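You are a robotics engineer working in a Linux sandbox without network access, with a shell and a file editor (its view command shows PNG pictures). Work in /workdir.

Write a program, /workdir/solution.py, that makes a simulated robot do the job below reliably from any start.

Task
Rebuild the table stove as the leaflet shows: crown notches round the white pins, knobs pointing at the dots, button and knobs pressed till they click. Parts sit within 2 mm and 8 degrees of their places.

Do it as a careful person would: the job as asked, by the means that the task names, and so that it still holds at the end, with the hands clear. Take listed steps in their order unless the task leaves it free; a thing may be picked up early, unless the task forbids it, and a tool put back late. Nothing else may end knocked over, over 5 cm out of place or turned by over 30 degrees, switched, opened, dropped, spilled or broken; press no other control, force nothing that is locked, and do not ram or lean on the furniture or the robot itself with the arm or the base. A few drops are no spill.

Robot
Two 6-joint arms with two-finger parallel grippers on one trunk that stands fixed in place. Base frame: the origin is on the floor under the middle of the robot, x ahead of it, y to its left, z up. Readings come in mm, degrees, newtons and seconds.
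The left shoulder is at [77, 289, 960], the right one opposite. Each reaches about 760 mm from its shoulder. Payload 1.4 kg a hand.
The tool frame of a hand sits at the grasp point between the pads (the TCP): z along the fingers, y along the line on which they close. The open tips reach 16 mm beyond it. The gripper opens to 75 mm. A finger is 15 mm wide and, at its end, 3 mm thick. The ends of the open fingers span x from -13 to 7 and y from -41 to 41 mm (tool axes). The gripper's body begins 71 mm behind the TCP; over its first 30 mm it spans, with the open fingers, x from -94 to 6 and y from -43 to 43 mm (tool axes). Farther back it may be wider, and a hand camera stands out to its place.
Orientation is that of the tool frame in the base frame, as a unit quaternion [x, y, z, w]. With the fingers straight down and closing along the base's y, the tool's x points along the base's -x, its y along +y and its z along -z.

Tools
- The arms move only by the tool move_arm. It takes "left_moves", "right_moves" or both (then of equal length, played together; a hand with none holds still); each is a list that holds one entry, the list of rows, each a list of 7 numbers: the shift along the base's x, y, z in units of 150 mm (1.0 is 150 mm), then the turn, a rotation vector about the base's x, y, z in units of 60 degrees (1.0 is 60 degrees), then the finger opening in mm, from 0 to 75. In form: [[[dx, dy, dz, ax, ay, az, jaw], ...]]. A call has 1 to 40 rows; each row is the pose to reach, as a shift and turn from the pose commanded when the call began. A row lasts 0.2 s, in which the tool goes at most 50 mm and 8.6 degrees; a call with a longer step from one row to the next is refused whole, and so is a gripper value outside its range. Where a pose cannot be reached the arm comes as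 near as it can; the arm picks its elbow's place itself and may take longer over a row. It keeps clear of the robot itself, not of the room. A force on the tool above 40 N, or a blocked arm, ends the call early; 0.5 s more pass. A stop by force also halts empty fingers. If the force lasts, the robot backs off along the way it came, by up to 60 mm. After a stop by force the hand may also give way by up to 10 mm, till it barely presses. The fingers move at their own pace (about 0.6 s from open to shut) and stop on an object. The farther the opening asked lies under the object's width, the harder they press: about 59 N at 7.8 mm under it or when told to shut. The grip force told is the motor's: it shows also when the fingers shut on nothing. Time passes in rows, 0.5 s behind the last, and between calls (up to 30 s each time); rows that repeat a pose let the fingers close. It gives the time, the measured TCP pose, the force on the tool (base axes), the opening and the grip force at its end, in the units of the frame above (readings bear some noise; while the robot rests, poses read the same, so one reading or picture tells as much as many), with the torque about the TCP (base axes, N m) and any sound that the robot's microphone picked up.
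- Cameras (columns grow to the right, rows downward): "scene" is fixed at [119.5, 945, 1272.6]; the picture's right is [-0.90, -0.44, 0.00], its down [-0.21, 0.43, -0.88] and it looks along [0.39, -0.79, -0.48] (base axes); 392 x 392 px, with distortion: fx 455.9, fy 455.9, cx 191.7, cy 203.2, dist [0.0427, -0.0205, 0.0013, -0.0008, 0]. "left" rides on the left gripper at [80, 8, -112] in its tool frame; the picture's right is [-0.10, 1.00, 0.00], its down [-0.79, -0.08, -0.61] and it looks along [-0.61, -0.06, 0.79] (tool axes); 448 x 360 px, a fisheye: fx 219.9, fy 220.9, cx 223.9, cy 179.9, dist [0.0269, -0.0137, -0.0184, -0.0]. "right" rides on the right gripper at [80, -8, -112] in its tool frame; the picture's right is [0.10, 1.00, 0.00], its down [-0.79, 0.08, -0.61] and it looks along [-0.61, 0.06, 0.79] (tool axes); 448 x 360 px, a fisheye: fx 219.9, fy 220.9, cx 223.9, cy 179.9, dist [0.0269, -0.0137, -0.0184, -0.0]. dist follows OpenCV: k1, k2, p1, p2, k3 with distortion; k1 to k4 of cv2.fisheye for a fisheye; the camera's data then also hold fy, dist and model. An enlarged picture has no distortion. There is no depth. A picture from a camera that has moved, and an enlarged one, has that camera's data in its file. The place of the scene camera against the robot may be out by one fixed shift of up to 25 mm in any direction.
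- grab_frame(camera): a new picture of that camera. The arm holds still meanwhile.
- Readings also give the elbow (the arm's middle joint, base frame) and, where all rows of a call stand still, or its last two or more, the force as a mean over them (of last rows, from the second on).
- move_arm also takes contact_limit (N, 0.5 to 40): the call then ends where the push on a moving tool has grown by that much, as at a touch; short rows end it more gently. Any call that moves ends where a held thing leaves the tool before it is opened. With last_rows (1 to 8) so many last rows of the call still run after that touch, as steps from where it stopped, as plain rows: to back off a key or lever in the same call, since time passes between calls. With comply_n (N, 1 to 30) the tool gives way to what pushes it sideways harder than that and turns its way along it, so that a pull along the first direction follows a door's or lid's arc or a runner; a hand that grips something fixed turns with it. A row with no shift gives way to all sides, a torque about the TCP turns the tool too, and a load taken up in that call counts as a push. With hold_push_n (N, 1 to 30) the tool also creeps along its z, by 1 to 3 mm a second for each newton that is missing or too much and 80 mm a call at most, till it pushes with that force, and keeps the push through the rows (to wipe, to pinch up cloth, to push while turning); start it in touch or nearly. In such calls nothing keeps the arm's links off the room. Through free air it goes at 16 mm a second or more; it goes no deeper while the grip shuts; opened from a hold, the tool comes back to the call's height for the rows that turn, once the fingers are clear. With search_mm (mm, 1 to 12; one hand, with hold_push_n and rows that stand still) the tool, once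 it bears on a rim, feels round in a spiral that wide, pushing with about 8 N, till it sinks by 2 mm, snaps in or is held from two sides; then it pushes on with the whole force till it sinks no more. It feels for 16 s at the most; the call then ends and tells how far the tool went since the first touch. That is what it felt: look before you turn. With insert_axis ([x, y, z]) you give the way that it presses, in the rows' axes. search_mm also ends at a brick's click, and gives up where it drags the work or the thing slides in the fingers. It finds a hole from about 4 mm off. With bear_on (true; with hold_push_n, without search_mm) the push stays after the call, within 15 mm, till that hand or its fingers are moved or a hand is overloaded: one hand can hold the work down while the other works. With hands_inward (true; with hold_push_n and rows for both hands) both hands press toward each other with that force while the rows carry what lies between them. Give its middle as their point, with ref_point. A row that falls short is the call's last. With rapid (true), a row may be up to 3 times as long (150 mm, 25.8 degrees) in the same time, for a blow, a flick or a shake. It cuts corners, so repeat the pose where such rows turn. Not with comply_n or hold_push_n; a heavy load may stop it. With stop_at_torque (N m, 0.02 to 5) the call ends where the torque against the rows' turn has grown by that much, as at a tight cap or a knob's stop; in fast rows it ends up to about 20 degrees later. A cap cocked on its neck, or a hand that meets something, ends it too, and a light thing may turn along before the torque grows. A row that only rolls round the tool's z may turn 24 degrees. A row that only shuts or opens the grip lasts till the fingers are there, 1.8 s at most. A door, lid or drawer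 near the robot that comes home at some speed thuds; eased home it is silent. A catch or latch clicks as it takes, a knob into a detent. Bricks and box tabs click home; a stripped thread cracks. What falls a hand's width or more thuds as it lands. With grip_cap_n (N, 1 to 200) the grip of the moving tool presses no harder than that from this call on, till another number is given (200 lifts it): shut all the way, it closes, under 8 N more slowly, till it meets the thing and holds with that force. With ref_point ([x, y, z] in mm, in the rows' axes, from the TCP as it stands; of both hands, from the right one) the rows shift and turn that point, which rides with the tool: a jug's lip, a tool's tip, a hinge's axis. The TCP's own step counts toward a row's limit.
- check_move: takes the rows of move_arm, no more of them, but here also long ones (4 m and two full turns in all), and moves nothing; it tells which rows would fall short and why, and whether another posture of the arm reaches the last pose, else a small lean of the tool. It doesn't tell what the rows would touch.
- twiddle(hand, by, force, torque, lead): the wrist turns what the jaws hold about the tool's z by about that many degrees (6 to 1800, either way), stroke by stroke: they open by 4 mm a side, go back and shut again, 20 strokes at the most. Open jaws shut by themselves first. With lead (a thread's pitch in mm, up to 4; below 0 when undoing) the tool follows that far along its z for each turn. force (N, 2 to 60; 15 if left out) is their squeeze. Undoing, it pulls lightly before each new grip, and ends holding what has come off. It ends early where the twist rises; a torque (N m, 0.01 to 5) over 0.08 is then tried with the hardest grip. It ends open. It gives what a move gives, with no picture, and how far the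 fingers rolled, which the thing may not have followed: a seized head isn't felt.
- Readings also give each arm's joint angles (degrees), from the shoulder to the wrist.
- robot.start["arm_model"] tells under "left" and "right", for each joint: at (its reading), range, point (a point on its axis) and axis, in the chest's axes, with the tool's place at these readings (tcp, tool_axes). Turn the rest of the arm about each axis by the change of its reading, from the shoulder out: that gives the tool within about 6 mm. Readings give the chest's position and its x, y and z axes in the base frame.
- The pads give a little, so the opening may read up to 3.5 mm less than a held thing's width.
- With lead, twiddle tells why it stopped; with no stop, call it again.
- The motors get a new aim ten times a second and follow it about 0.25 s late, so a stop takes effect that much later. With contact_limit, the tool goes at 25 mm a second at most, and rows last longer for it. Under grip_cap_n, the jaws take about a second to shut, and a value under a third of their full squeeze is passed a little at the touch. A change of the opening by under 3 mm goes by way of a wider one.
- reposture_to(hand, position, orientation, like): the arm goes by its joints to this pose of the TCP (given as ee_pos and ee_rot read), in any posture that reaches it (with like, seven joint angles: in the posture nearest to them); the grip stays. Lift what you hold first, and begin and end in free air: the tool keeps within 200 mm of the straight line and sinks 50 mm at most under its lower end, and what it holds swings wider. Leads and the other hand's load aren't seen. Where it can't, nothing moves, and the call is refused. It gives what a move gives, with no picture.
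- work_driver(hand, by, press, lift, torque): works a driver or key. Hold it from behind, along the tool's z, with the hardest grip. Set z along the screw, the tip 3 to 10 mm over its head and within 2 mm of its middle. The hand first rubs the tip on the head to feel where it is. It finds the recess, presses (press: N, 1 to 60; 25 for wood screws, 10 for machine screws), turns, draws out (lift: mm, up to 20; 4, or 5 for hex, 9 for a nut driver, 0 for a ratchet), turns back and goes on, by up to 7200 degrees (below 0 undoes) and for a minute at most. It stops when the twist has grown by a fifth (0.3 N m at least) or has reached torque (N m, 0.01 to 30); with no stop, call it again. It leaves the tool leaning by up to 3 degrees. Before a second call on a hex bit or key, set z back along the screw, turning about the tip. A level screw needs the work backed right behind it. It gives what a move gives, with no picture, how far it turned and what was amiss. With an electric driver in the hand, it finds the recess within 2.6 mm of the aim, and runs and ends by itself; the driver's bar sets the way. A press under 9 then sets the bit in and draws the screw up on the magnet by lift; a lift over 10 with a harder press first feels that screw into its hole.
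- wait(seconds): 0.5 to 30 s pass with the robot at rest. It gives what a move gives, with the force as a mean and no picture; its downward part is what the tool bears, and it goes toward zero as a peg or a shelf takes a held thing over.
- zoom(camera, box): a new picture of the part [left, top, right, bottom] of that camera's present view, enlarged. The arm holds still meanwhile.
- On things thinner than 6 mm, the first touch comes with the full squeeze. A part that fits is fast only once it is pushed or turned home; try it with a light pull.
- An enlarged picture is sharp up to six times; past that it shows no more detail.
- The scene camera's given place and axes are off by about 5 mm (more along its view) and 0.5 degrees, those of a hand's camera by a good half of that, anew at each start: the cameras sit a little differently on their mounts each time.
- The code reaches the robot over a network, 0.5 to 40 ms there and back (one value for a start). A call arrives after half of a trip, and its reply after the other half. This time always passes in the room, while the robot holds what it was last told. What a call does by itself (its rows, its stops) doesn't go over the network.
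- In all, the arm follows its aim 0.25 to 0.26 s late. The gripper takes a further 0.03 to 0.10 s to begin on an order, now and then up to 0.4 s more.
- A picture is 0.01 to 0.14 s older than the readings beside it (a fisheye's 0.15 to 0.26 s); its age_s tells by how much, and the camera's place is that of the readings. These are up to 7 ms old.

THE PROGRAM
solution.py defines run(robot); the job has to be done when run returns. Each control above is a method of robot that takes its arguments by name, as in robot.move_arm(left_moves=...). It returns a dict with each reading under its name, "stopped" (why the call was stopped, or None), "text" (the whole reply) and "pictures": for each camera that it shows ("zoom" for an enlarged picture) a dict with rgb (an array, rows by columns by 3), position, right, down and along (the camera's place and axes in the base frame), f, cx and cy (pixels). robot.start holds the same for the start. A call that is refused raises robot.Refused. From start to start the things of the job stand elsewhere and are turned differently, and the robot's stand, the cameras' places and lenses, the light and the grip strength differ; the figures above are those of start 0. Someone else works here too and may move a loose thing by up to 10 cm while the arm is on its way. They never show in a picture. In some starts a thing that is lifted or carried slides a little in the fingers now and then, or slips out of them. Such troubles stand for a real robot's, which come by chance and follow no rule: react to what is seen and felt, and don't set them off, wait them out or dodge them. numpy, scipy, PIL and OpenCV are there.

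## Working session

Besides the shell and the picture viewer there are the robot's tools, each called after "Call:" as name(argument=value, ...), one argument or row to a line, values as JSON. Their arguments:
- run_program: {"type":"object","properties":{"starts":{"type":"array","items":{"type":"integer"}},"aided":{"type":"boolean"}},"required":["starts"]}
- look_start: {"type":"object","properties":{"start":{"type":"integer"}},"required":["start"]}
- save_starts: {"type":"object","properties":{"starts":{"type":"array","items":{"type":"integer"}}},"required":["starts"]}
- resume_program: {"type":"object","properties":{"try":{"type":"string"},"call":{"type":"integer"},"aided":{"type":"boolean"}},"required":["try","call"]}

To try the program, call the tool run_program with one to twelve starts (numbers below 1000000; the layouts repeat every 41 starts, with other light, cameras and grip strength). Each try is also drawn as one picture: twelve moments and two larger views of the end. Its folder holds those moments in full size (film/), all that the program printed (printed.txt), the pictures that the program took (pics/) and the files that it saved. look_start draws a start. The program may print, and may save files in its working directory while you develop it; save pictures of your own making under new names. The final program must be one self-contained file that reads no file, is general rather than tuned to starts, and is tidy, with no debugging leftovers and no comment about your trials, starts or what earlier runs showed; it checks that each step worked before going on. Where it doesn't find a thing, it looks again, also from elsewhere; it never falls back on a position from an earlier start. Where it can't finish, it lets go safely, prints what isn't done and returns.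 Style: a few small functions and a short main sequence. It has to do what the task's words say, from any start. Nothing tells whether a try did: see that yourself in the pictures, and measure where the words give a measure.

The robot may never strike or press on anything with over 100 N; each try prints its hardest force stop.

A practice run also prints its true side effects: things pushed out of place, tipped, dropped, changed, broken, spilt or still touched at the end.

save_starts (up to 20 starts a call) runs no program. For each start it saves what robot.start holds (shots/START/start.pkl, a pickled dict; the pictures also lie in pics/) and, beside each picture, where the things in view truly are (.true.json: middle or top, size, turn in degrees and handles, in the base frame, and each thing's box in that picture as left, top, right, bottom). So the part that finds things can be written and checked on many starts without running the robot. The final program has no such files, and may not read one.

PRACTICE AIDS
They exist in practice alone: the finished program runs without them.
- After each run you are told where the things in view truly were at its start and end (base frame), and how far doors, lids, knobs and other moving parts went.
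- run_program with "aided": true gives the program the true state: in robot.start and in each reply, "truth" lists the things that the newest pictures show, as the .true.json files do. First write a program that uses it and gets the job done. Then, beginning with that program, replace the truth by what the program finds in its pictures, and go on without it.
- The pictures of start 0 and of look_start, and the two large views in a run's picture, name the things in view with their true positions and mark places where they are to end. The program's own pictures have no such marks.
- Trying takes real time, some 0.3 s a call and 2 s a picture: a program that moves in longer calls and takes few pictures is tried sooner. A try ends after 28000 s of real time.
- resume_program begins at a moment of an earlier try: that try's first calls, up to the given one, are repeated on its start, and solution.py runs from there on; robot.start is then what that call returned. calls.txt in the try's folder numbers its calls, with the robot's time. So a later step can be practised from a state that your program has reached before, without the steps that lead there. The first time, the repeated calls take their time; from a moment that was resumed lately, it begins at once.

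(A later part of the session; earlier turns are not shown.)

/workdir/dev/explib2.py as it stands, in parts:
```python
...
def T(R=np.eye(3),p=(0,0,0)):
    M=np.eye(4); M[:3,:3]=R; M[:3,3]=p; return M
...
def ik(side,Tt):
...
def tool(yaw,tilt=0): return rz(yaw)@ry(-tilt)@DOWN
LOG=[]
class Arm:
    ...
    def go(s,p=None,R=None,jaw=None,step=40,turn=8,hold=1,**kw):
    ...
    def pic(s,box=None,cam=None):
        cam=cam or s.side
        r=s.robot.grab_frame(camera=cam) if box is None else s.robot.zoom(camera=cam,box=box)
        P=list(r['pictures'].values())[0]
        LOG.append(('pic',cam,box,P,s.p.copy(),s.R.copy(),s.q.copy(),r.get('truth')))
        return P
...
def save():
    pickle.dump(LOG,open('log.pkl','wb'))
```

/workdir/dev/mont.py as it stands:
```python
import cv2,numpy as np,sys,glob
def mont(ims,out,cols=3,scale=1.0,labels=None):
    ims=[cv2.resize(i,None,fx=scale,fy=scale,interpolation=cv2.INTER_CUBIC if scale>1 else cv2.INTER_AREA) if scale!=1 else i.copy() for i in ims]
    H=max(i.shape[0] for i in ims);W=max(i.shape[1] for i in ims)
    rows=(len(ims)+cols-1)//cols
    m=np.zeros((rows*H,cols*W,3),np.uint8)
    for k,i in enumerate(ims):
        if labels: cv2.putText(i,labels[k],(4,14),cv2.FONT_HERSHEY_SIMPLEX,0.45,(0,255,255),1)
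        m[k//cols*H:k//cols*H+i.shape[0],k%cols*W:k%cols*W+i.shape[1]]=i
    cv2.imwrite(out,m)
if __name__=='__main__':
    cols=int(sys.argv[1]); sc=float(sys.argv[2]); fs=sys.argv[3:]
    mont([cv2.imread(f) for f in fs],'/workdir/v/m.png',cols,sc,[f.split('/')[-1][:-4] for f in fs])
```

View /workdir/v/m1.png

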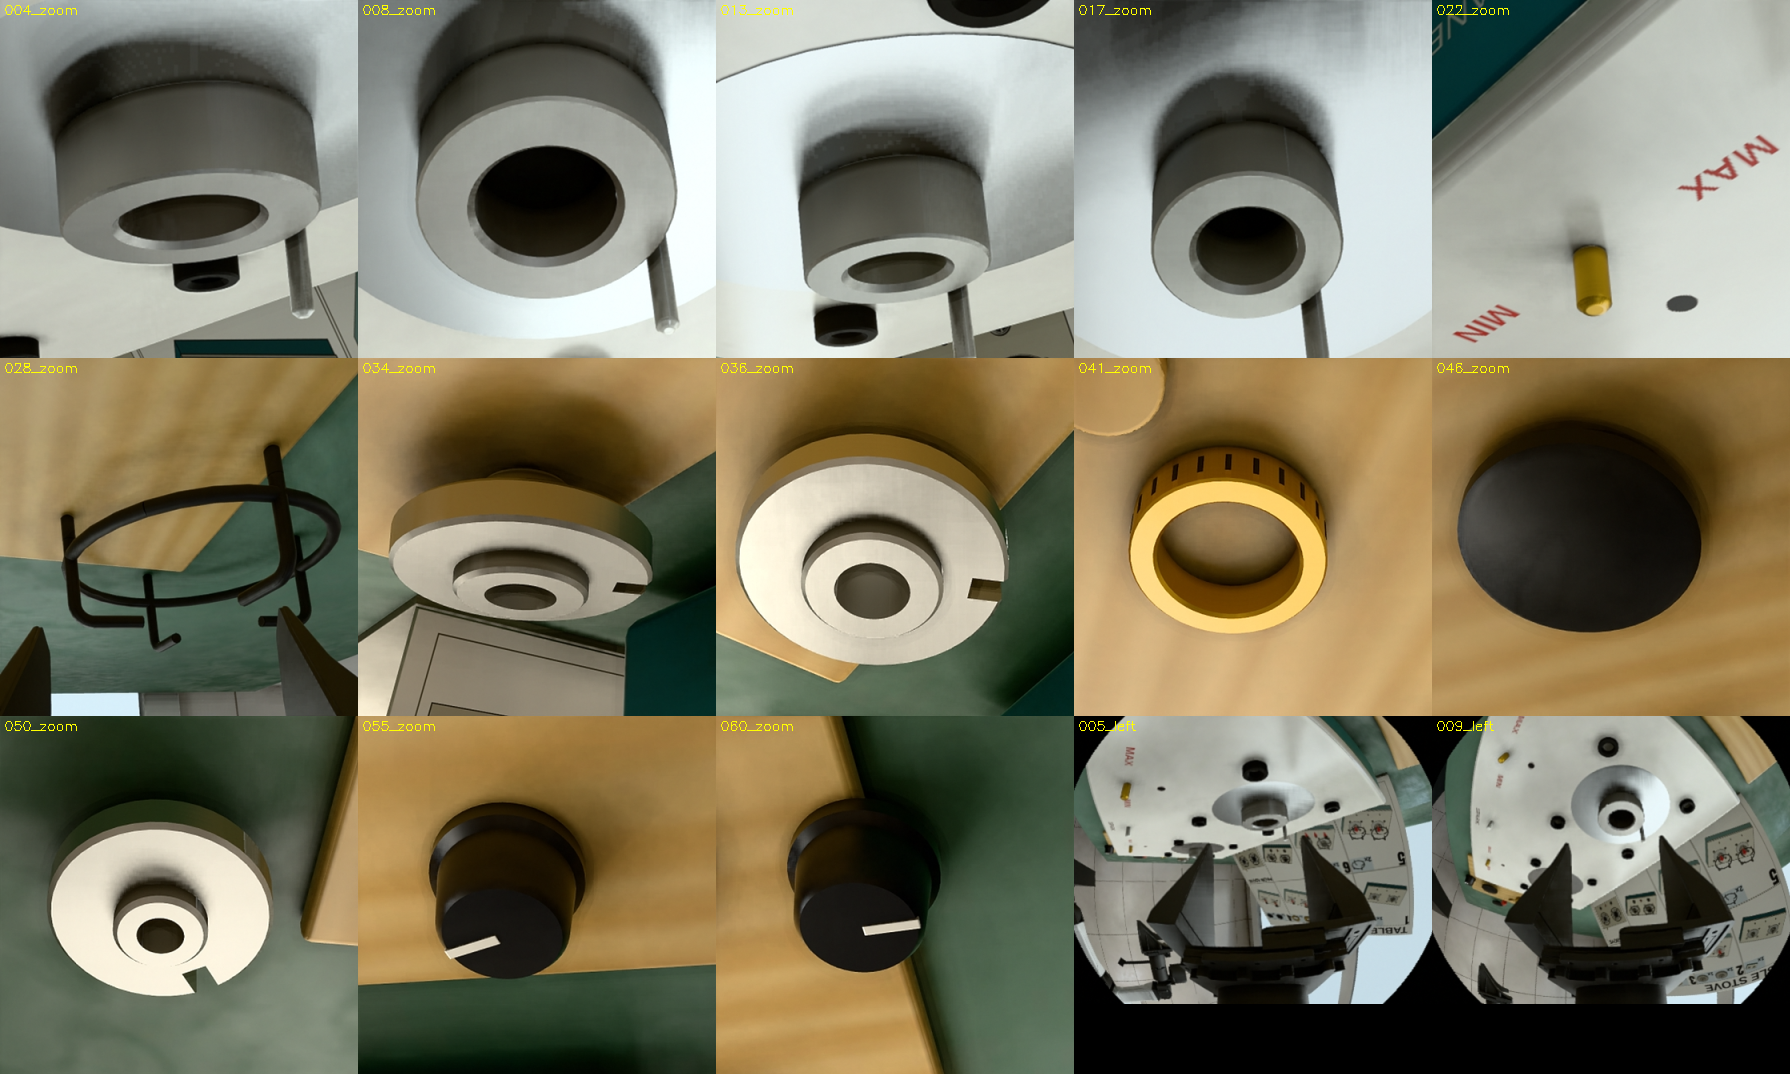

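View /workdir/v/m2.png

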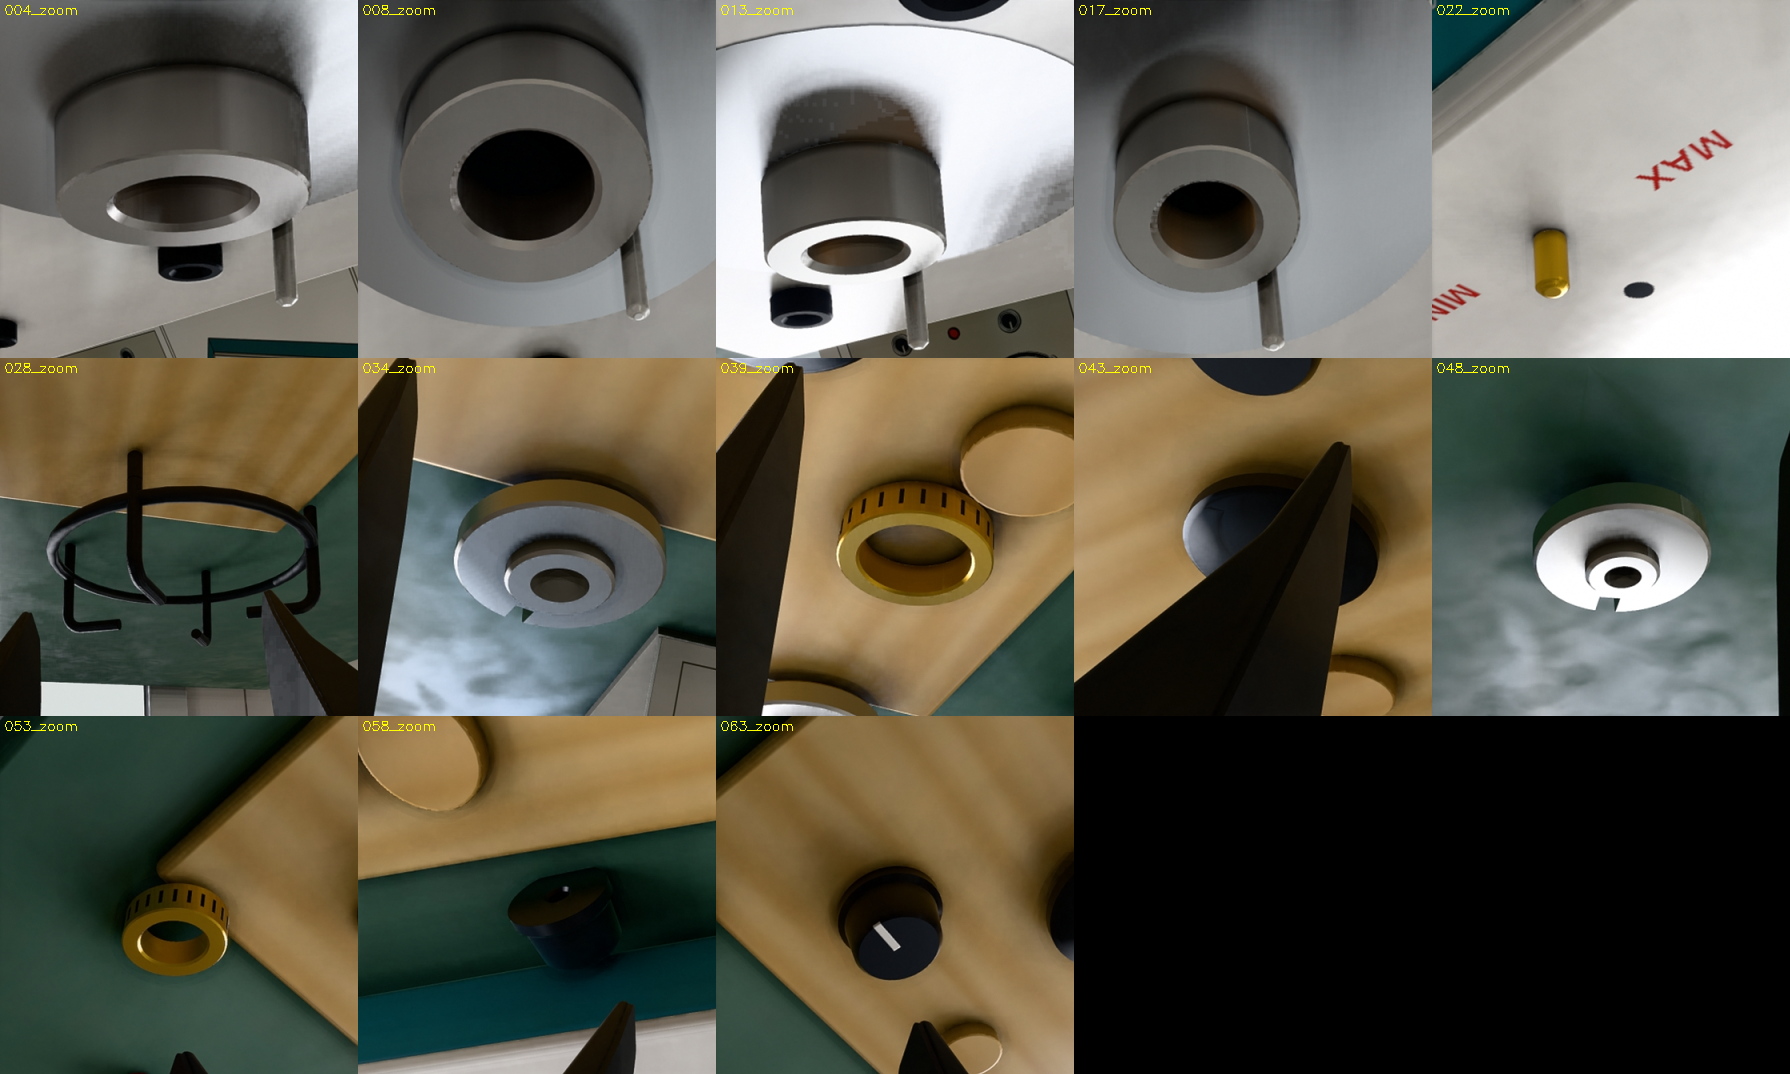

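View /workdir/v/m3.png

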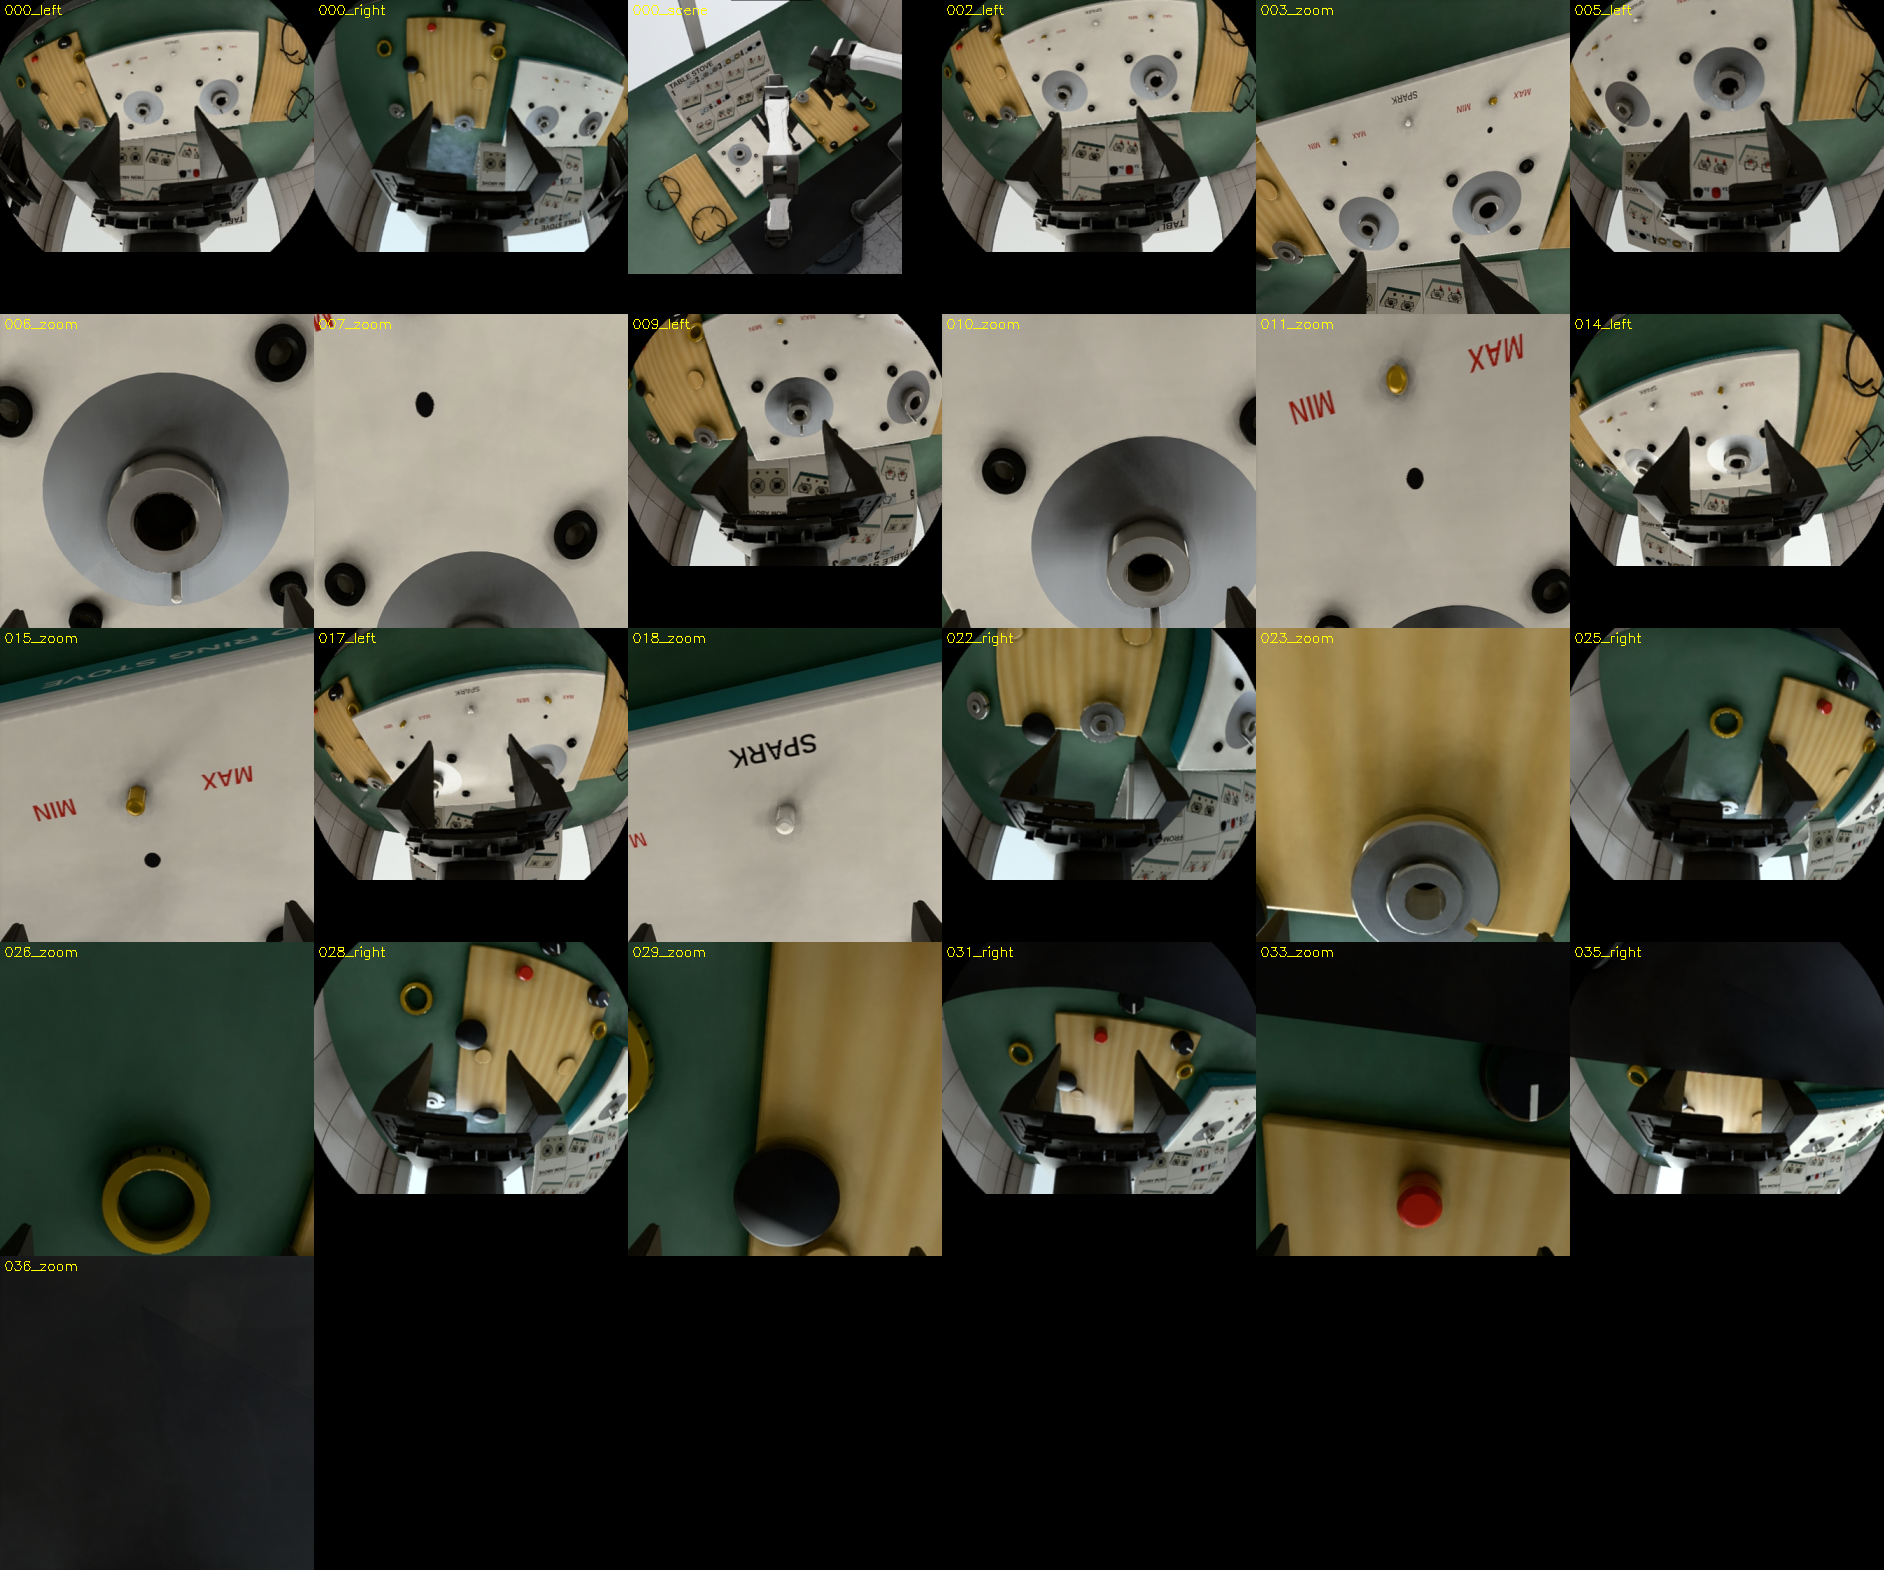

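```bash
cd /workdir; cat > dev/e5.py <<'EOF'
def run(robot):
    L=Arm(robot,'left'); R=Arm(robot,'right')
    LOG.append(('start',{k:v for k,v in robot.start.items()}))
    th=robot.start['truth']; TT={t['name']:t for t in th}
    c=np.array(TT['table stove']['centre'])+[18,0,12]
    PL=robot.start['pictures']['left']; PR=robot.start['pictures']['right']
    L.go([c[0]-130,c[1],880],tool(0,0))
    for j in (75,40,0):
        L.go(jaw=j,hold=4); L.pic([124,130,324,330]); 
        if j==75: L.pic([130,140,205,215]); L.pic([240,140,315,215])
        if j==0: L.pic([180,140,255,215])
    L.go([400,60,980],tool(0,0),jaw=75)
    Rr=tool(80,70); 
    print(ik('right',T(Rr,[380,-70,940])))
    R.go([380,-70,940],Rr); R.pic(); R.pic([124,0,324,200]); R.pic([184,60,264,140])
    L.go(R=tool(-90,0)); R.pic(); R.pic([124,0,324,200])
    L.go(R=tool(60,0)); R.pic(); R.pic([124,0,324,200])
    R.go([330,-300,1000],tool(0,-30)); R.pic()
    R.go([330,-300,1000],tool(90,-10)); R.pic()
    L.go([480,150,900],tool(-20,10))
    print(L.r['text'])
    p0=L.cp.copy()
    for d in np.eye(3):
        for k in [1,2,3,4,5,6,5,4,3,2,1,0,-1,-2,-3,0]:
            L.go(p0+k*d,hold=0)
    for k in range(3): 
        r=robot.wait(seconds=3); print(r['left_ee_pos'],r['left_joint angles'])
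    for z in (-40,0,-40,0,-10,-20,-30,-40): L.go(p0+[0,0,z],step=10,hold=0)
    for z in (0,-40): L.go(p0+[0,0,z],step=40,hold=0)
    save()
EOF
cat dev/explib2.py dev/e5.py > solution.py
```

```text
(no output)
```

Call:
run_program(
  starts=[8,26],
  aided=true,
)

```text
start 8: the program ran to its end; ended at 80 s after 87 calls; force stops 0; side effects: none; picture: runs/009_start8/film.png
truly, at the start (base frame, mm): table stove middle [394.0, 135.0, 784.0], turned -86.0 degrees; large burner crown middle [479.0, -148.0, 761.0], turned -28.0 degrees; large flame ring middle [286.0, -366.0, 745.0], turned 78.0 degrees; large stove cap middle [502.0, -240.0, 754.0], turned 87.0 degrees; stove pan support middle [458.0, 544.0, 771.0], turned 94.0 degrees; small burner crown middle [463.0, -347.0, 753.0], turned -3.0 degrees; small flame ring middle [281.0, -92.0, 753.0], turned 14.0 degrees; small stove cap middle [327.0, -291.0, 754.0], turned 45.0 degrees; stove pan support middle [255.0, 464.0, 775.0], turned 82.0 degrees; stove knob middle [232.0, -121.0, 758.0], turned -15.0 degrees; stove knob middle [188.0, -208.0, 750.0], turned -77.0 degrees; spark button middle [238.0, -241.0, 756.0], turned -169.0 degrees; burner board middle [360.0, -195.0, 747.0], turned -90.0 degrees; stove leaflet middle [656.0, 118.0, 873.0], turned -90.0 degrees; support board middle [375.0, 447.0, 744.0], turned -92.0 degrees
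truly, at the end (base frame, mm): table stove middle [394.0, 135.0, 784.0], turned -86.0 degrees; large burner crown middle [479.0, -148.0, 761.0], turned -28.0 degrees; large flame ring middle [286.0, -366.0, 745.0], turned 78.0 degrees; large stove cap middle [502.0, -240.0, 754.0], turned 87.0 degrees; stove pan support middle [458.0, 544.0, 771.0], turned 94.0 degrees; small burner crown middle [463.0, -347.0, 753.0], turned -3.0 degrees; small flame ring middle [281.0, -92.0, 753.0], turned 14.0 degrees; small stove cap middle [327.0, -291.0, 754.0], turned 45.0 degrees; stove pan support middle [255.0, 464.0, 775.0], turned 82.0 degrees; stove knob middle [232.0, -121.0, 758.0], turned -15.0 degrees; stove knob middle [188.0, -208.0, 750.0], turned -77.0 degrees; spark button middle [238.0, -241.0, 756.0], turned -169.0 degrees; stove leaflet middle [656.0, 118.0, 873.0], turned -90.0 degrees; burner board middle [360.0, -195.0, 747.0], turned -90.0 degrees; support board middle [375.0, 447.0, 744.0], turned -92.0 degrees
 9.8 -11.4] [-4.6   1.27 27.76] F [ 1.2 -0.3  0.4] q [16.4 36.7  0.  75.9 57.1 89.6 24.7] gap 74.6 stop None
left cmd [480. 150. 900.] err [-11.8   9.8 -10.3] [-4.62  1.15 27.75] F [ 1.7 -1.5  0.9] q [16.4 36.7  0.  75.9 57.  89.6 24.7] gap 74.6 stop None
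left cmd [480. 150. 899.] err [-11.4  10.  -10.3] [-4.62  1.15 27.75] F [-1.6  0.1 -1.1] q [16.3 36.8  0.  75.9 56.9 89.6 24.6] gap 74.6 stop None
left cmd [480. 150. 898.] err [-12.    9.9 -10.6] [-4.62  1.15 27.75] F [-0.1 -0.3 -0.2] q [16.4 36.8  0.  76.2 56.6 89.6 24.6] gap 74.6 stop None
left cmd [480. 150. 897.] err [-11.2   9.3  -9.9] [-4.64  1.04 27.75] F [-0.5  0.3  0.4] q [16.4 36.9  0.  76.2 56.5 89.6 24.6] gap 74.6 stop None
left cmd [480. 150. 900.] err [-11.1   9.6 -11.7] [-4.64  1.04 27.75] F [-0.3  0.5 -1.2] q [16.4 36.9  0.  75.9 56.8 89.6 24.6] gap 74.6 stop None
[469.6, 159.4, 889.5] [16.4, 36.9, 0.0, 75.7, 56.9, 89.6, 24.6]
[469.7, 159.3, 889.6] [16.4, 36.9, 0.0, 75.6, 56.9, 89.6, 24.6]
[469.7, 159.3, 889.7] [16.4, 36.9, 0.0, 75.6, 56.9, 89.6, 24.6]
left cmd [480. 150. 860.] err [-10.6   9.9  -8.7] [-4.66  0.92 27.75] F [ 1.  -1.1  1.4] q [16.3 38.8  0.  81.3 49.3 89.6 24.6] gap 74.6 stop None
left cmd [480. 150. 900.] err [-11.7   9.8 -12.5] [-4.62  1.15 27.75] F [-0.4  0.9 -0.7] q [16.4 36.8  0.  76.1 56.6 89.6 24.6] gap 74.6 stop None
left cmd [480. 150. 860.] err [-10.3   9.7  -9.3] [-4.66  0.92 27.75] F [ 2.5  0.1 -0.1] q [16.3 38.9  0.  81.3 49.2 89.6 24.6] gap 74.6 stop None
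left cmd [480. 150. 900.] err [-11.2   9.3 -12.1] [-4.61  1.15 27.64] F [-0.2 -0.3 -0.5] q [16.4 36.9  0.  75.8 56.8 89.6 24.6] gap 74.6 stop None
left cmd [480. 150. 890.] err [-10.3   9.2  -9.3] [-4.66  0.92 27.75] F [-0.4  0.   1.8] q [16.4 37.3  0.  77.  55.2 89.6 24.6] gap 74.6 stop None
left cmd [480. 150. 880.] err [-10.8   8.8  -9.3] [-4.77  0.94 27.63] F [0.5 0.  1.2] q [16.4 37.6  0.  78.7 53.1 89.6 24.6] gap 74.6 stop None
left cmd [480. 150. 870.] err [-11.2   9.  -10.1] [-4.75  1.06 27.63] F [ 1.6 -0.3  0. ] q [16.4 38.2  0.  80.2 51.  89.6 24.6] gap 74.6 stop None
left cmd [480. 150. 860.] err [-10.8   8.6  -9.8] [-4.75  1.06 27.63] F [-1.5 -0.1  1. ] q [16.5 38.9  0.  81.3 49.2 89.6 24.6] gap 74.6 stop None
left cmd [480. 150. 900.] err [-10.5   8.8 -12.6] [-4.62  1.15 27.75] F [-2.2 -0.3 -1.7] q [16.4 37.2  0.  75.6 56.8 89.6 24.6] gap 74.6 stop None
left cmd [480. 150. 860.] err [-9.2  8.9 -9.1] [-4.66  0.92 27.75] F [ 0.5 -0.1  1.6] q [16.4 39.2  0.  80.8 49.4 89.6 24.6] gap 74.6 stop None

start 26: the program ran to its end; ended at 86 s after 87 calls; force stops 0; side effects: none; picture: runs/009_start26/film.png
truly, at the start (base frame, mm): table stove middle [485.0, 130.0, 784.0], turned -90.0 degrees; large burner crown middle [535.0, -122.0, 761.0], turned 0.0 degrees; large flame ring middle [301.0, -296.0, 750.0], turned -164.0 degrees; large stove cap middle [457.0, -103.0, 760.0], turned -167.0 degrees; stove pan support middle [526.0, 416.0, 775.0], turned 104.0 degrees; small burner crown middle [723.0, -340.0, 753.0], turned 130.0 degrees; small flame ring middle [317.0, -85.0, 751.0], turned -17.0 degrees; small stove cap middle [643.0, -280.0, 746.0], turned 91.0 degrees; stove pan support middle [332.0, 525.0, 771.0],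 turned 45.0 degrees; stove knob middle [395.0, -124.0, 758.0], turned -175.0 degrees; stove knob middle [372.0, -299.0, 758.0], turned -77.0 degrees; spark button middle [336.0, -354.0, 748.0], turned -61.0 degrees; burner board middle [460.0, -195.0, 747.0], turned -90.0 degrees
truly, at the end (base frame, mm): table stove middle [485.0, 130.0, 784.0], turned -90.0 degrees; large burner crown middle [535.0, -122.0, 761.0], turned 0.0 degrees; large flame ring middle [301.0, -296.0, 750.0], turned -164.0 degrees; large stove cap middle [457.0, -103.0, 760.0], turned -167.0 degrees; stove pan support middle [526.0, 416.0, 775.0], turned 104.0 degrees; small burner crown middle [723.0, -340.0, 753.0], turned 130.0 degrees; small flame ring middle [317.0, -85.0, 751.0], turned -17.0 degrees; small stove cap middle [643.0, -280.0, 746.0], turned 91.0 degrees; stove pan support middle [332.0, 525.0, 771.0], turned 45.0 degrees; stove knob middle [395.0, -124.0, 758.0], turned -175.0 degrees; stove knob middle [372.0, -299.0, 758.0], turned -77.0 degrees; spark button middle [336.0, -354.0, 748.0], turned -61.0 degrees; burner board middle [460.0, -195.0, 747.0], turned -90.0 degrees; stove leaflet middle [736.0, 87.0, 873.0], turned -92.0 degrees; support board middle [463.0, 440.0, 744.0], turned -92.0 degrees
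-4.1  11.1 -15.3] [0.12 0.07 0.23] F [ 2.4 -0.7  0.5] q [18.5 40.1  0.  70.9 59.1 89.9 -1.3] gap 75.0 stop None
left cmd [480. 150. 900.] err [ -3.6  11.2 -14.5] [ 0.1  -0.04  0.23] F [ 1.6 -0.8  0.1] q [18.5 40.2  0.  70.9 58.9 89.9 -1.3] gap 75.0 stop None
left cmd [480. 150. 899.] err [ -3.6  11.2 -13.5] [ 0.1  -0.04  0.23] F [ 1.4 -0.3  0.3] q [18.5 40.2  0.  70.9 58.9 89.9 -1.3] gap 75.0 stop None
left cmd [480. 150. 898.] err [ -3.4  10.3 -13.5] [ 0.09 -0.15  0.12] F [0.9 0.1 0.4] q [18.6 40.2  0.  71.  58.7 89.9 -1.3] gap 75.0 stop None
left cmd [480. 150. 897.] err [ -2.7  10.7 -13.5] [ 0.08 -0.15  0.24] F [-3.2  0.3  0. ] q [18.5 40.4  0.  71.  58.5 89.8 -1.3] gap 75.0 stop None
left cmd [480. 150. 900.] err [ -2.6  10.4 -14.6] [ 0.06 -0.26  0.24] F [-0.8  0.8  0.4] q [18.5 40.3  0.  70.7 58.8 89.9 -1.3] gap 75.0 stop None
[477.6, 160.6, 885.9] [18.5, 40.3, 0.0, 70.6, 58.9, 89.9, -1.3]
[477.7, 160.6, 886.0] [18.5, 40.3, 0.0, 70.5, 58.9, 89.9, -1.3]
[477.7, 160.6, 886.0] [18.5, 40.3, 0.0, 70.5, 58.9, 89.9, -1.3]
left cmd [480. 150. 860.] err [ -2.8  11.6 -12.4] [ 0.06 -0.26  0.24] F [-0.3 -0.6  1.3] q [18.4 41.9  0.  76.7 51.2 89.9 -1.4] gap 75.0 stop None
left cmd [480. 150. 900.] err [ -3.6  11.9 -15.5] [ 0.11 -0.04  0.12] F [-0.1  0.2  0.1] q [18.4 40.1  0.  71.2 58.6 89.8 -1.4] gap 75.0 stop None
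left cmd [480. 150. 860.] err [ -3.1  11.5 -13.4] [ 0.07 -0.27  0.12] F [1.1 1.  0.5] q [18.5 41.9  0.  76.9 51.  89.8 -1.4] gap 75.0 stop None
left cmd [480. 150. 900.] err [ -2.8  10.7 -15.3] [ 0.11 -0.04  0.12] F [-0.3  0.2 -0.6] q [18.5 40.4  0.  70.6 58.9 89.9 -1.4] gap 75.0 stop None
left cmd [480. 150. 890.] err [ -2.5  11.1 -13. ] [ 0.07 -0.27  0.12] F [0.1 0.7 0.2] q [18.5 40.5  0.  72.2 57.  89.8 -1.4] gap 75.0 stop None
left cmd [480. 150. 880.] err [ -2.5  11.2 -12.9] [ 0.07 -0.27  0.12] F [ 0.5 -0.1  0.4] q [18.4 40.9  0.  73.8 55.  89.8 -1.4] gap 75.0 stop None
left cmd [480. 150. 870.] err [ -2.4  10.4 -12.9] [-0.03 -0.25  0.  ] F [ 1.4 -1.1  1.3] q [18.6 41.6  0.  75.1 53.1 89.8 -1.4] gap 75.0 stop None
left cmd [480. 150. 860.] err [ -2.5  10.7 -12.7] [ 0.07 -0.27  0.12] F [ 1.4 -0.8  0.7] q [18.5 42.1  0.  76.5 51.2 89.9 -1.4] gap 75.0 stop None
left cmd [480. 150. 900.] err [ -3.1  10.1 -16.5] [ 0.1  -0.15  0.01] F [ 3.4 -0.8 -0.8] q [18.6 40.3  0.  71.2 58.5 89.9 -1.3] gap 75.0 stop None
left cmd [480. 150. 860.] err [ -2.8  11.3 -12.7] [-0.06 -0.36  0.12] F [ 2.1 -0.4  1. ] q [18.5 41.9  0.  76.8 51.  89.8 -1.4] gap 75.0 stop None
```

```bash
cd /workdir; head -c 3500 runs/009_start8/printed.txt; echo; head -c 2500 runs/009_start26/printed.txt; python3 dev/mont.py 6 0.7 runs/009_start26/pics/0[0-9][1-9]*.png runs/009_start26/pics/0[1-9]0*.png; ls runs/009_start26/pics/*.png; tail -30 runs/009_start26/calls.txt | cut -c1-200 | head -12
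```

```text
left cmd [400.  60. 980.] err [-9.6  7.5 -8.6] [-0.23 -0.23  0.11] F [ 1.5 -0.4  0.3] q [31.8 40.8  0.  51.1 87.8 90.  32. ] gap 74.6 stop None
(array([ 17.12,   4.46, 132.66,  -8.52,  33.24, -33.74]), np.float64(253.6480193980467))
left cmd [400.  60. 980.] err [-10.6   8.8 -11.3] [-0.6  -0.26 64.12] F [ 2.7 -0.8  0.4] q [34.2 42.1  0.  49.4 87.9 90.   8.3] gap 74.6 stop None
left cmd [400.  60. 980.] err [-11.1   9.8 -10.9] [ 0.47 -0.13 27.73] F [-0.7  0.8 -0.5] q [ 29.6  24.3   0.   77.4  78.5  90.5 117.4] gap 74.6 stop None
right cmd [ 330. -300. 1000.] err [ 12.5  57.2 -15.5] [ 17.21 -20.96  14.48] F [-2.6  0.2 -0.5] q [  6.4  21.4   0.   80.8  87.2  77.8 -13.2] gap 75.0 stop None
right cmd [ 330. -300. 1000.] err [ 11.8  57.1 -16.4] [20.65 11.38 19.08] F [2.3 1.4 0.9] q [ 13.5  10.5   0.   91.5  87.   78.7 -97.4] gap 75.0 stop None
left cmd [480. 150. 900.] err [-11.4   9.2  -9.5] [-4.63  1.15 27.87] F [-1.4  0.  -0.4] q [16.4 36.8  0.  75.5 57.3 89.6 24.8] gap 74.6 stop None
clock: 25.4
left_ee_pos: [468.6, 159.2, 890.5]
left_ee_rot: [-0.072, 0.993, -0.035, 0.084]
left_contact_force: [-1.4, 0.0, -0.4]
left_wrist_torque: [0.0, 0.02, -0.02]
left_finger_gap: 74.6
left_finger_force: 0.2
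left_joint angles: [16.4, 36.8, 0.0, 75.5, 57.3, 89.6, 24.8]
left_elbow: [232.3, 250.3, 1170.2]
right_ee_pos: [341.6, -242.9, 983.4]
right_ee_rot: [0.813, -0.569, -0.126, -0.006]
right_contact_force: [0.8, 0.3, 1.5]
right_wrist_torque: [-0.01, 0.03, 0.02]
right_finger_gap: 75.0
right_finger_force: 0.0
right_joint angles: [13.5, 10.5, 0.0, 91.6, 87.0, 78.8, -97.4]
right_elbow: [124.5, -284.6, 1220.1]
left joints allow a turn about the tool's z of: [150.0, -90.0]
chest position: [-0.0, 0.1, 960.2]
chest axes: [[1.0, 0.0, 0.0], [0.0, 1.0, 0.0], [0.0, 0.0, 1.0]]
left cmd [481. 150. 900.] err [-12.1   9.5 -10.1] [-4.63  1.15 27.87] F [-1.4  0.2 -0.3] q [16.4 36.9  0.  75.4 57.3 89.6 24.7] gap 74.6 stop None
left cmd [482. 150. 900.] err [-12.5  10.  -10.8] [-4.63  1.15 27.87] F [-2.   0.5 -0.4] q [16.3 37.1  0.  75.4 57.2 89.6 24.6] gap 74.6 stop None
left cmd [483. 150. 900.] err [-10.9   9.4 -10.2] [-4.67  0.93 27.87] F [-2.4  0.1  0.1] q [16.3 37.4  0.  74.6 57.3 89.6 24.6] gap 74.6 stop None
left cmd [484. 150. 900.] err [-11.7   9.4  -9.6] [-4.67  0.93 27.87] F [-1.   1.1  0.1] q [16.3 37.4  0.  74.5 57.4 89.6 24.6] gap 74.6 stop None
left cmd [485. 150. 900.] err [-11.    9.5 -10.1] [-4.67  0.93 27.87] F [-0.6  1.1 -0.1] q [16.2 37.9  0.  73.9 57.6 89.6 24.5] gap 74.6 stop None
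left cmd [486. 150. 900.] err [-12.    9.5 -10.1] [-4.67  0.93 27.87] F [-2.4 -0.1  0.7] q [16.2 37.8  0.  73.9 57.6 89.6 24.5] gap 74.6 stop None
left cmd [485. 150. 900.] err [-11.    9.5 -10.1] [-4.67  0.93 27.87] F [-1.8  0.3 -0.3] q [16.2 37.9  0.  73.9 57.6 89.6 24.5] gap 74.6 stop None
left cmd [484. 150. 900.] err [-11.3   9.8 -11.1] [-4.64  1.04 27.75] F [ 0.8 -1.2  0.3] q [16.3 37.8  0.  74.3 57.5 89.6 24.5] gap 74.6 stop None
left cmd [483. 150. 900.] err [-10.3   9.8 -11.2] [-4.64  1.04 27.75] F [1.6 0.1 0.1] q [16.3 37.8  0.  74.3 57.5 89.6 24.5] gap 74.6 stop None
left cmd [482. 150. 900.] err [-10.8  10.  -11.1] [-4.62  1.15 27.75] F [ 1.8  0.2 -0.5] q [16.2 37.4  0.  74.8 57.3 89.6 24.5] gap 74.6 stop None
left cmd [481. 150. 900.] err [ -9.8  10.  -11.1] [-4.62  1.15 27.75] F [ 1.5 -0.7  0.1] q [16.2 37.4  0.  74.8 57.3 89.6 24.5] gap 74.6 stop None
left cmd [480. 150. 900.] err [-10.8   9.6 -11.8] [-4.61  1.15 27.64] F [ 2.  -1.  -0.1] q [16.4 37.1  0.  75.6 
left cmd [400.  60. 980.] err [ -1.6   9.2 -14.5] [-0.46 -0.46 -0.23] F [ 2.7 -1.4  0.8] q [31.1 42.2  0.  50.1 87.1 89.9 30.9] gap 75.0 stop None
(array([ 17.12,   4.46, 132.66,  -8.52,  33.24, -33.74]), np.float64(253.6480193980467))
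left cmd [400.  60. 980.] err [ -3.5  11.5 -16.4] [0.08 0.24 0.32] F [ 1.5 -1.3  1. ] q [ 39.   38.6   0.   56.6  85.   90.  -50.6] gap 75.0 stop None
left cmd [400.  60. 980.] err [ -3.6  10.8 -14.5] [ 0.4   0.23 -0.25] F [ 2.7 -2.8  0.6] q [28.1 31.1  0.  68.1 81.1 90.2 87.8] gap 75.0 stop None
right cmd [ 330. -300. 1000.] err [ 52.5  61.8 -26.5] [ 17.17 -30.17  15.82] F [ 1.5  0.6 -2.1] q [  6.4  22.    0.   80.1  78.2  77.8 -13.2] gap 74.8 stop None
right cmd [ 330. -300. 1000.] err [ 40.8  65.  -19.4] [21.07  4.66 20.33] F [-0.9 -0.3 -2. ] q [ 13.7  10.7   0.   91.5  80.   78.8 -97.2] gap 74.8 stop None
left cmd [480. 150. 900.] err [ -2.9  11.2 -13.6] [ 0.06 -0.26  0.24] F [-1.5  0.6  0.5] q [18.5 40.1  0.  70.8 59.  89.9 -1.3] gap 75.0 stop None
clock: 29.4
left_ee_pos: [477.1, 161.2, 886.4]
left_ee_rot: [0.171, 0.981, -0.014, 0.088]
left_contact_force: [-1.5, 0.6, 0.5]
left_wrist_torque: [-0.01, 0.01, -0.01]
left_finger_gap: 75.0
left_finger_force: 0.1
left_joint angles: [18.5, 40.1, 0.0, 70.8, 59.0, 89.9, -1.3]
left_elbow: [238.7, 241.8, 1163.5]
right_ee_pos: [371.0, -235.1, 980.7]
right_ee_rot: [0.818, -0.566, -0.086, -0.051]
right_contact_force: [0.5, -0.1, -1.8]
right_wrist_torque: [0.09, -0.42, -0.01]
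right_finger_gap: 74.8
right_finger_force: 0.0
right_joint angles: [13.7, 10.7, 0.0, 91.5, 80.0, 78.8, -97.2]
right_elbow: [126.8, -283.9, 1220.4]
left joints allow a turn about the tool's z of: [120.0, -120.0]
chest position: [0.0, -0.0, 960.1]
chest axes: [[1.0, 0.0, 0.0], [0.0, 1.0, 0.0], [0.0, 0.0, 1.0]]
left cmd [481. 150. 900.] err [ -3.3  11.3 -14.3] [ 0.06 -0.26  0.24] F [-2.7  0.6 -0.2] q [18.4 40.3  0.  70.6 58.9 89.9 -1.3] gap 75.0 stop None
left cmd [482. 150. 900.] err [ -2.8  11.1 -13.6] [-0.07 -0.36  0.23] F [-1.7  1.1 -0.8] q [18.4 40.5  0.  70.1 59.1 89.9 -1.3] gap 75.0 stop None
left cmd [483. 150. 900.] err [ -2.5  11.  -14. ] [-0.07 -0.36  0.23] F [-1.   1.1 -1.1] q [18.4 40.8  0.  69.7 59.2 89.9 -1.4] gap 75.0 stop None
left cmd [484. 150. 900.] err [ -2.9  10.4 -14.2] [-0.07 -0.36  0.23] F [-3.7  0.8 -1.2] q [18.4 41.1  0.  69.2 59.4 89.9 -1.3] gap 75.0 stop None
left cmd [485. 150. 900.] err [ -3.1  11.3 -13.7] [-0.07 -0.36  0.23] F [-2.5  1.1 -0.1] q [18.3 41.2  0.  68.9 59.7 89.9 -1.5] gapruns/009_start26/pics/000_left.png
runs/009_start26/pics/000_right.png
runs/009_start26/pics/000_scene.png
runs/009_start26/pics/003_zoom.png
runs/009_start26/pics/004_zoom.png
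runs/009_start26/pics/005_zoom.png
runs/009_start26/pics/008_zoom.png
runs/009_start26/pics/010_zoom.png
runs/009_start26/pics/011_zoom.png
runs/009_start26/pics/015_right.png
runs/009_start26/pics/016_zoom.png
runs/009_start26/pics/017_zoom.png
runs/009_start26/pics/019_right.png
runs/009_start26/pics/020_zoom.png
runs/009_start26/pics/023_right.png
runs/009_start26/pics/024_zoom.png
runs/009_start26/pics/026_right.png
runs/009_start26/pics/029_right.png
58 53.3 s move_arm
59 54.1 s move_arm
60 54.8 s move_arm
61 55.5 s move_arm
62 56.3 s move_arm
63 57.0 s move_arm
64 57.8 s move_arm
65 58.6 s move_arm
66 59.3 s move_arm
67 60.1 s move_arm
68 60.8 s move_arm
69 61.6 s move_arm
```

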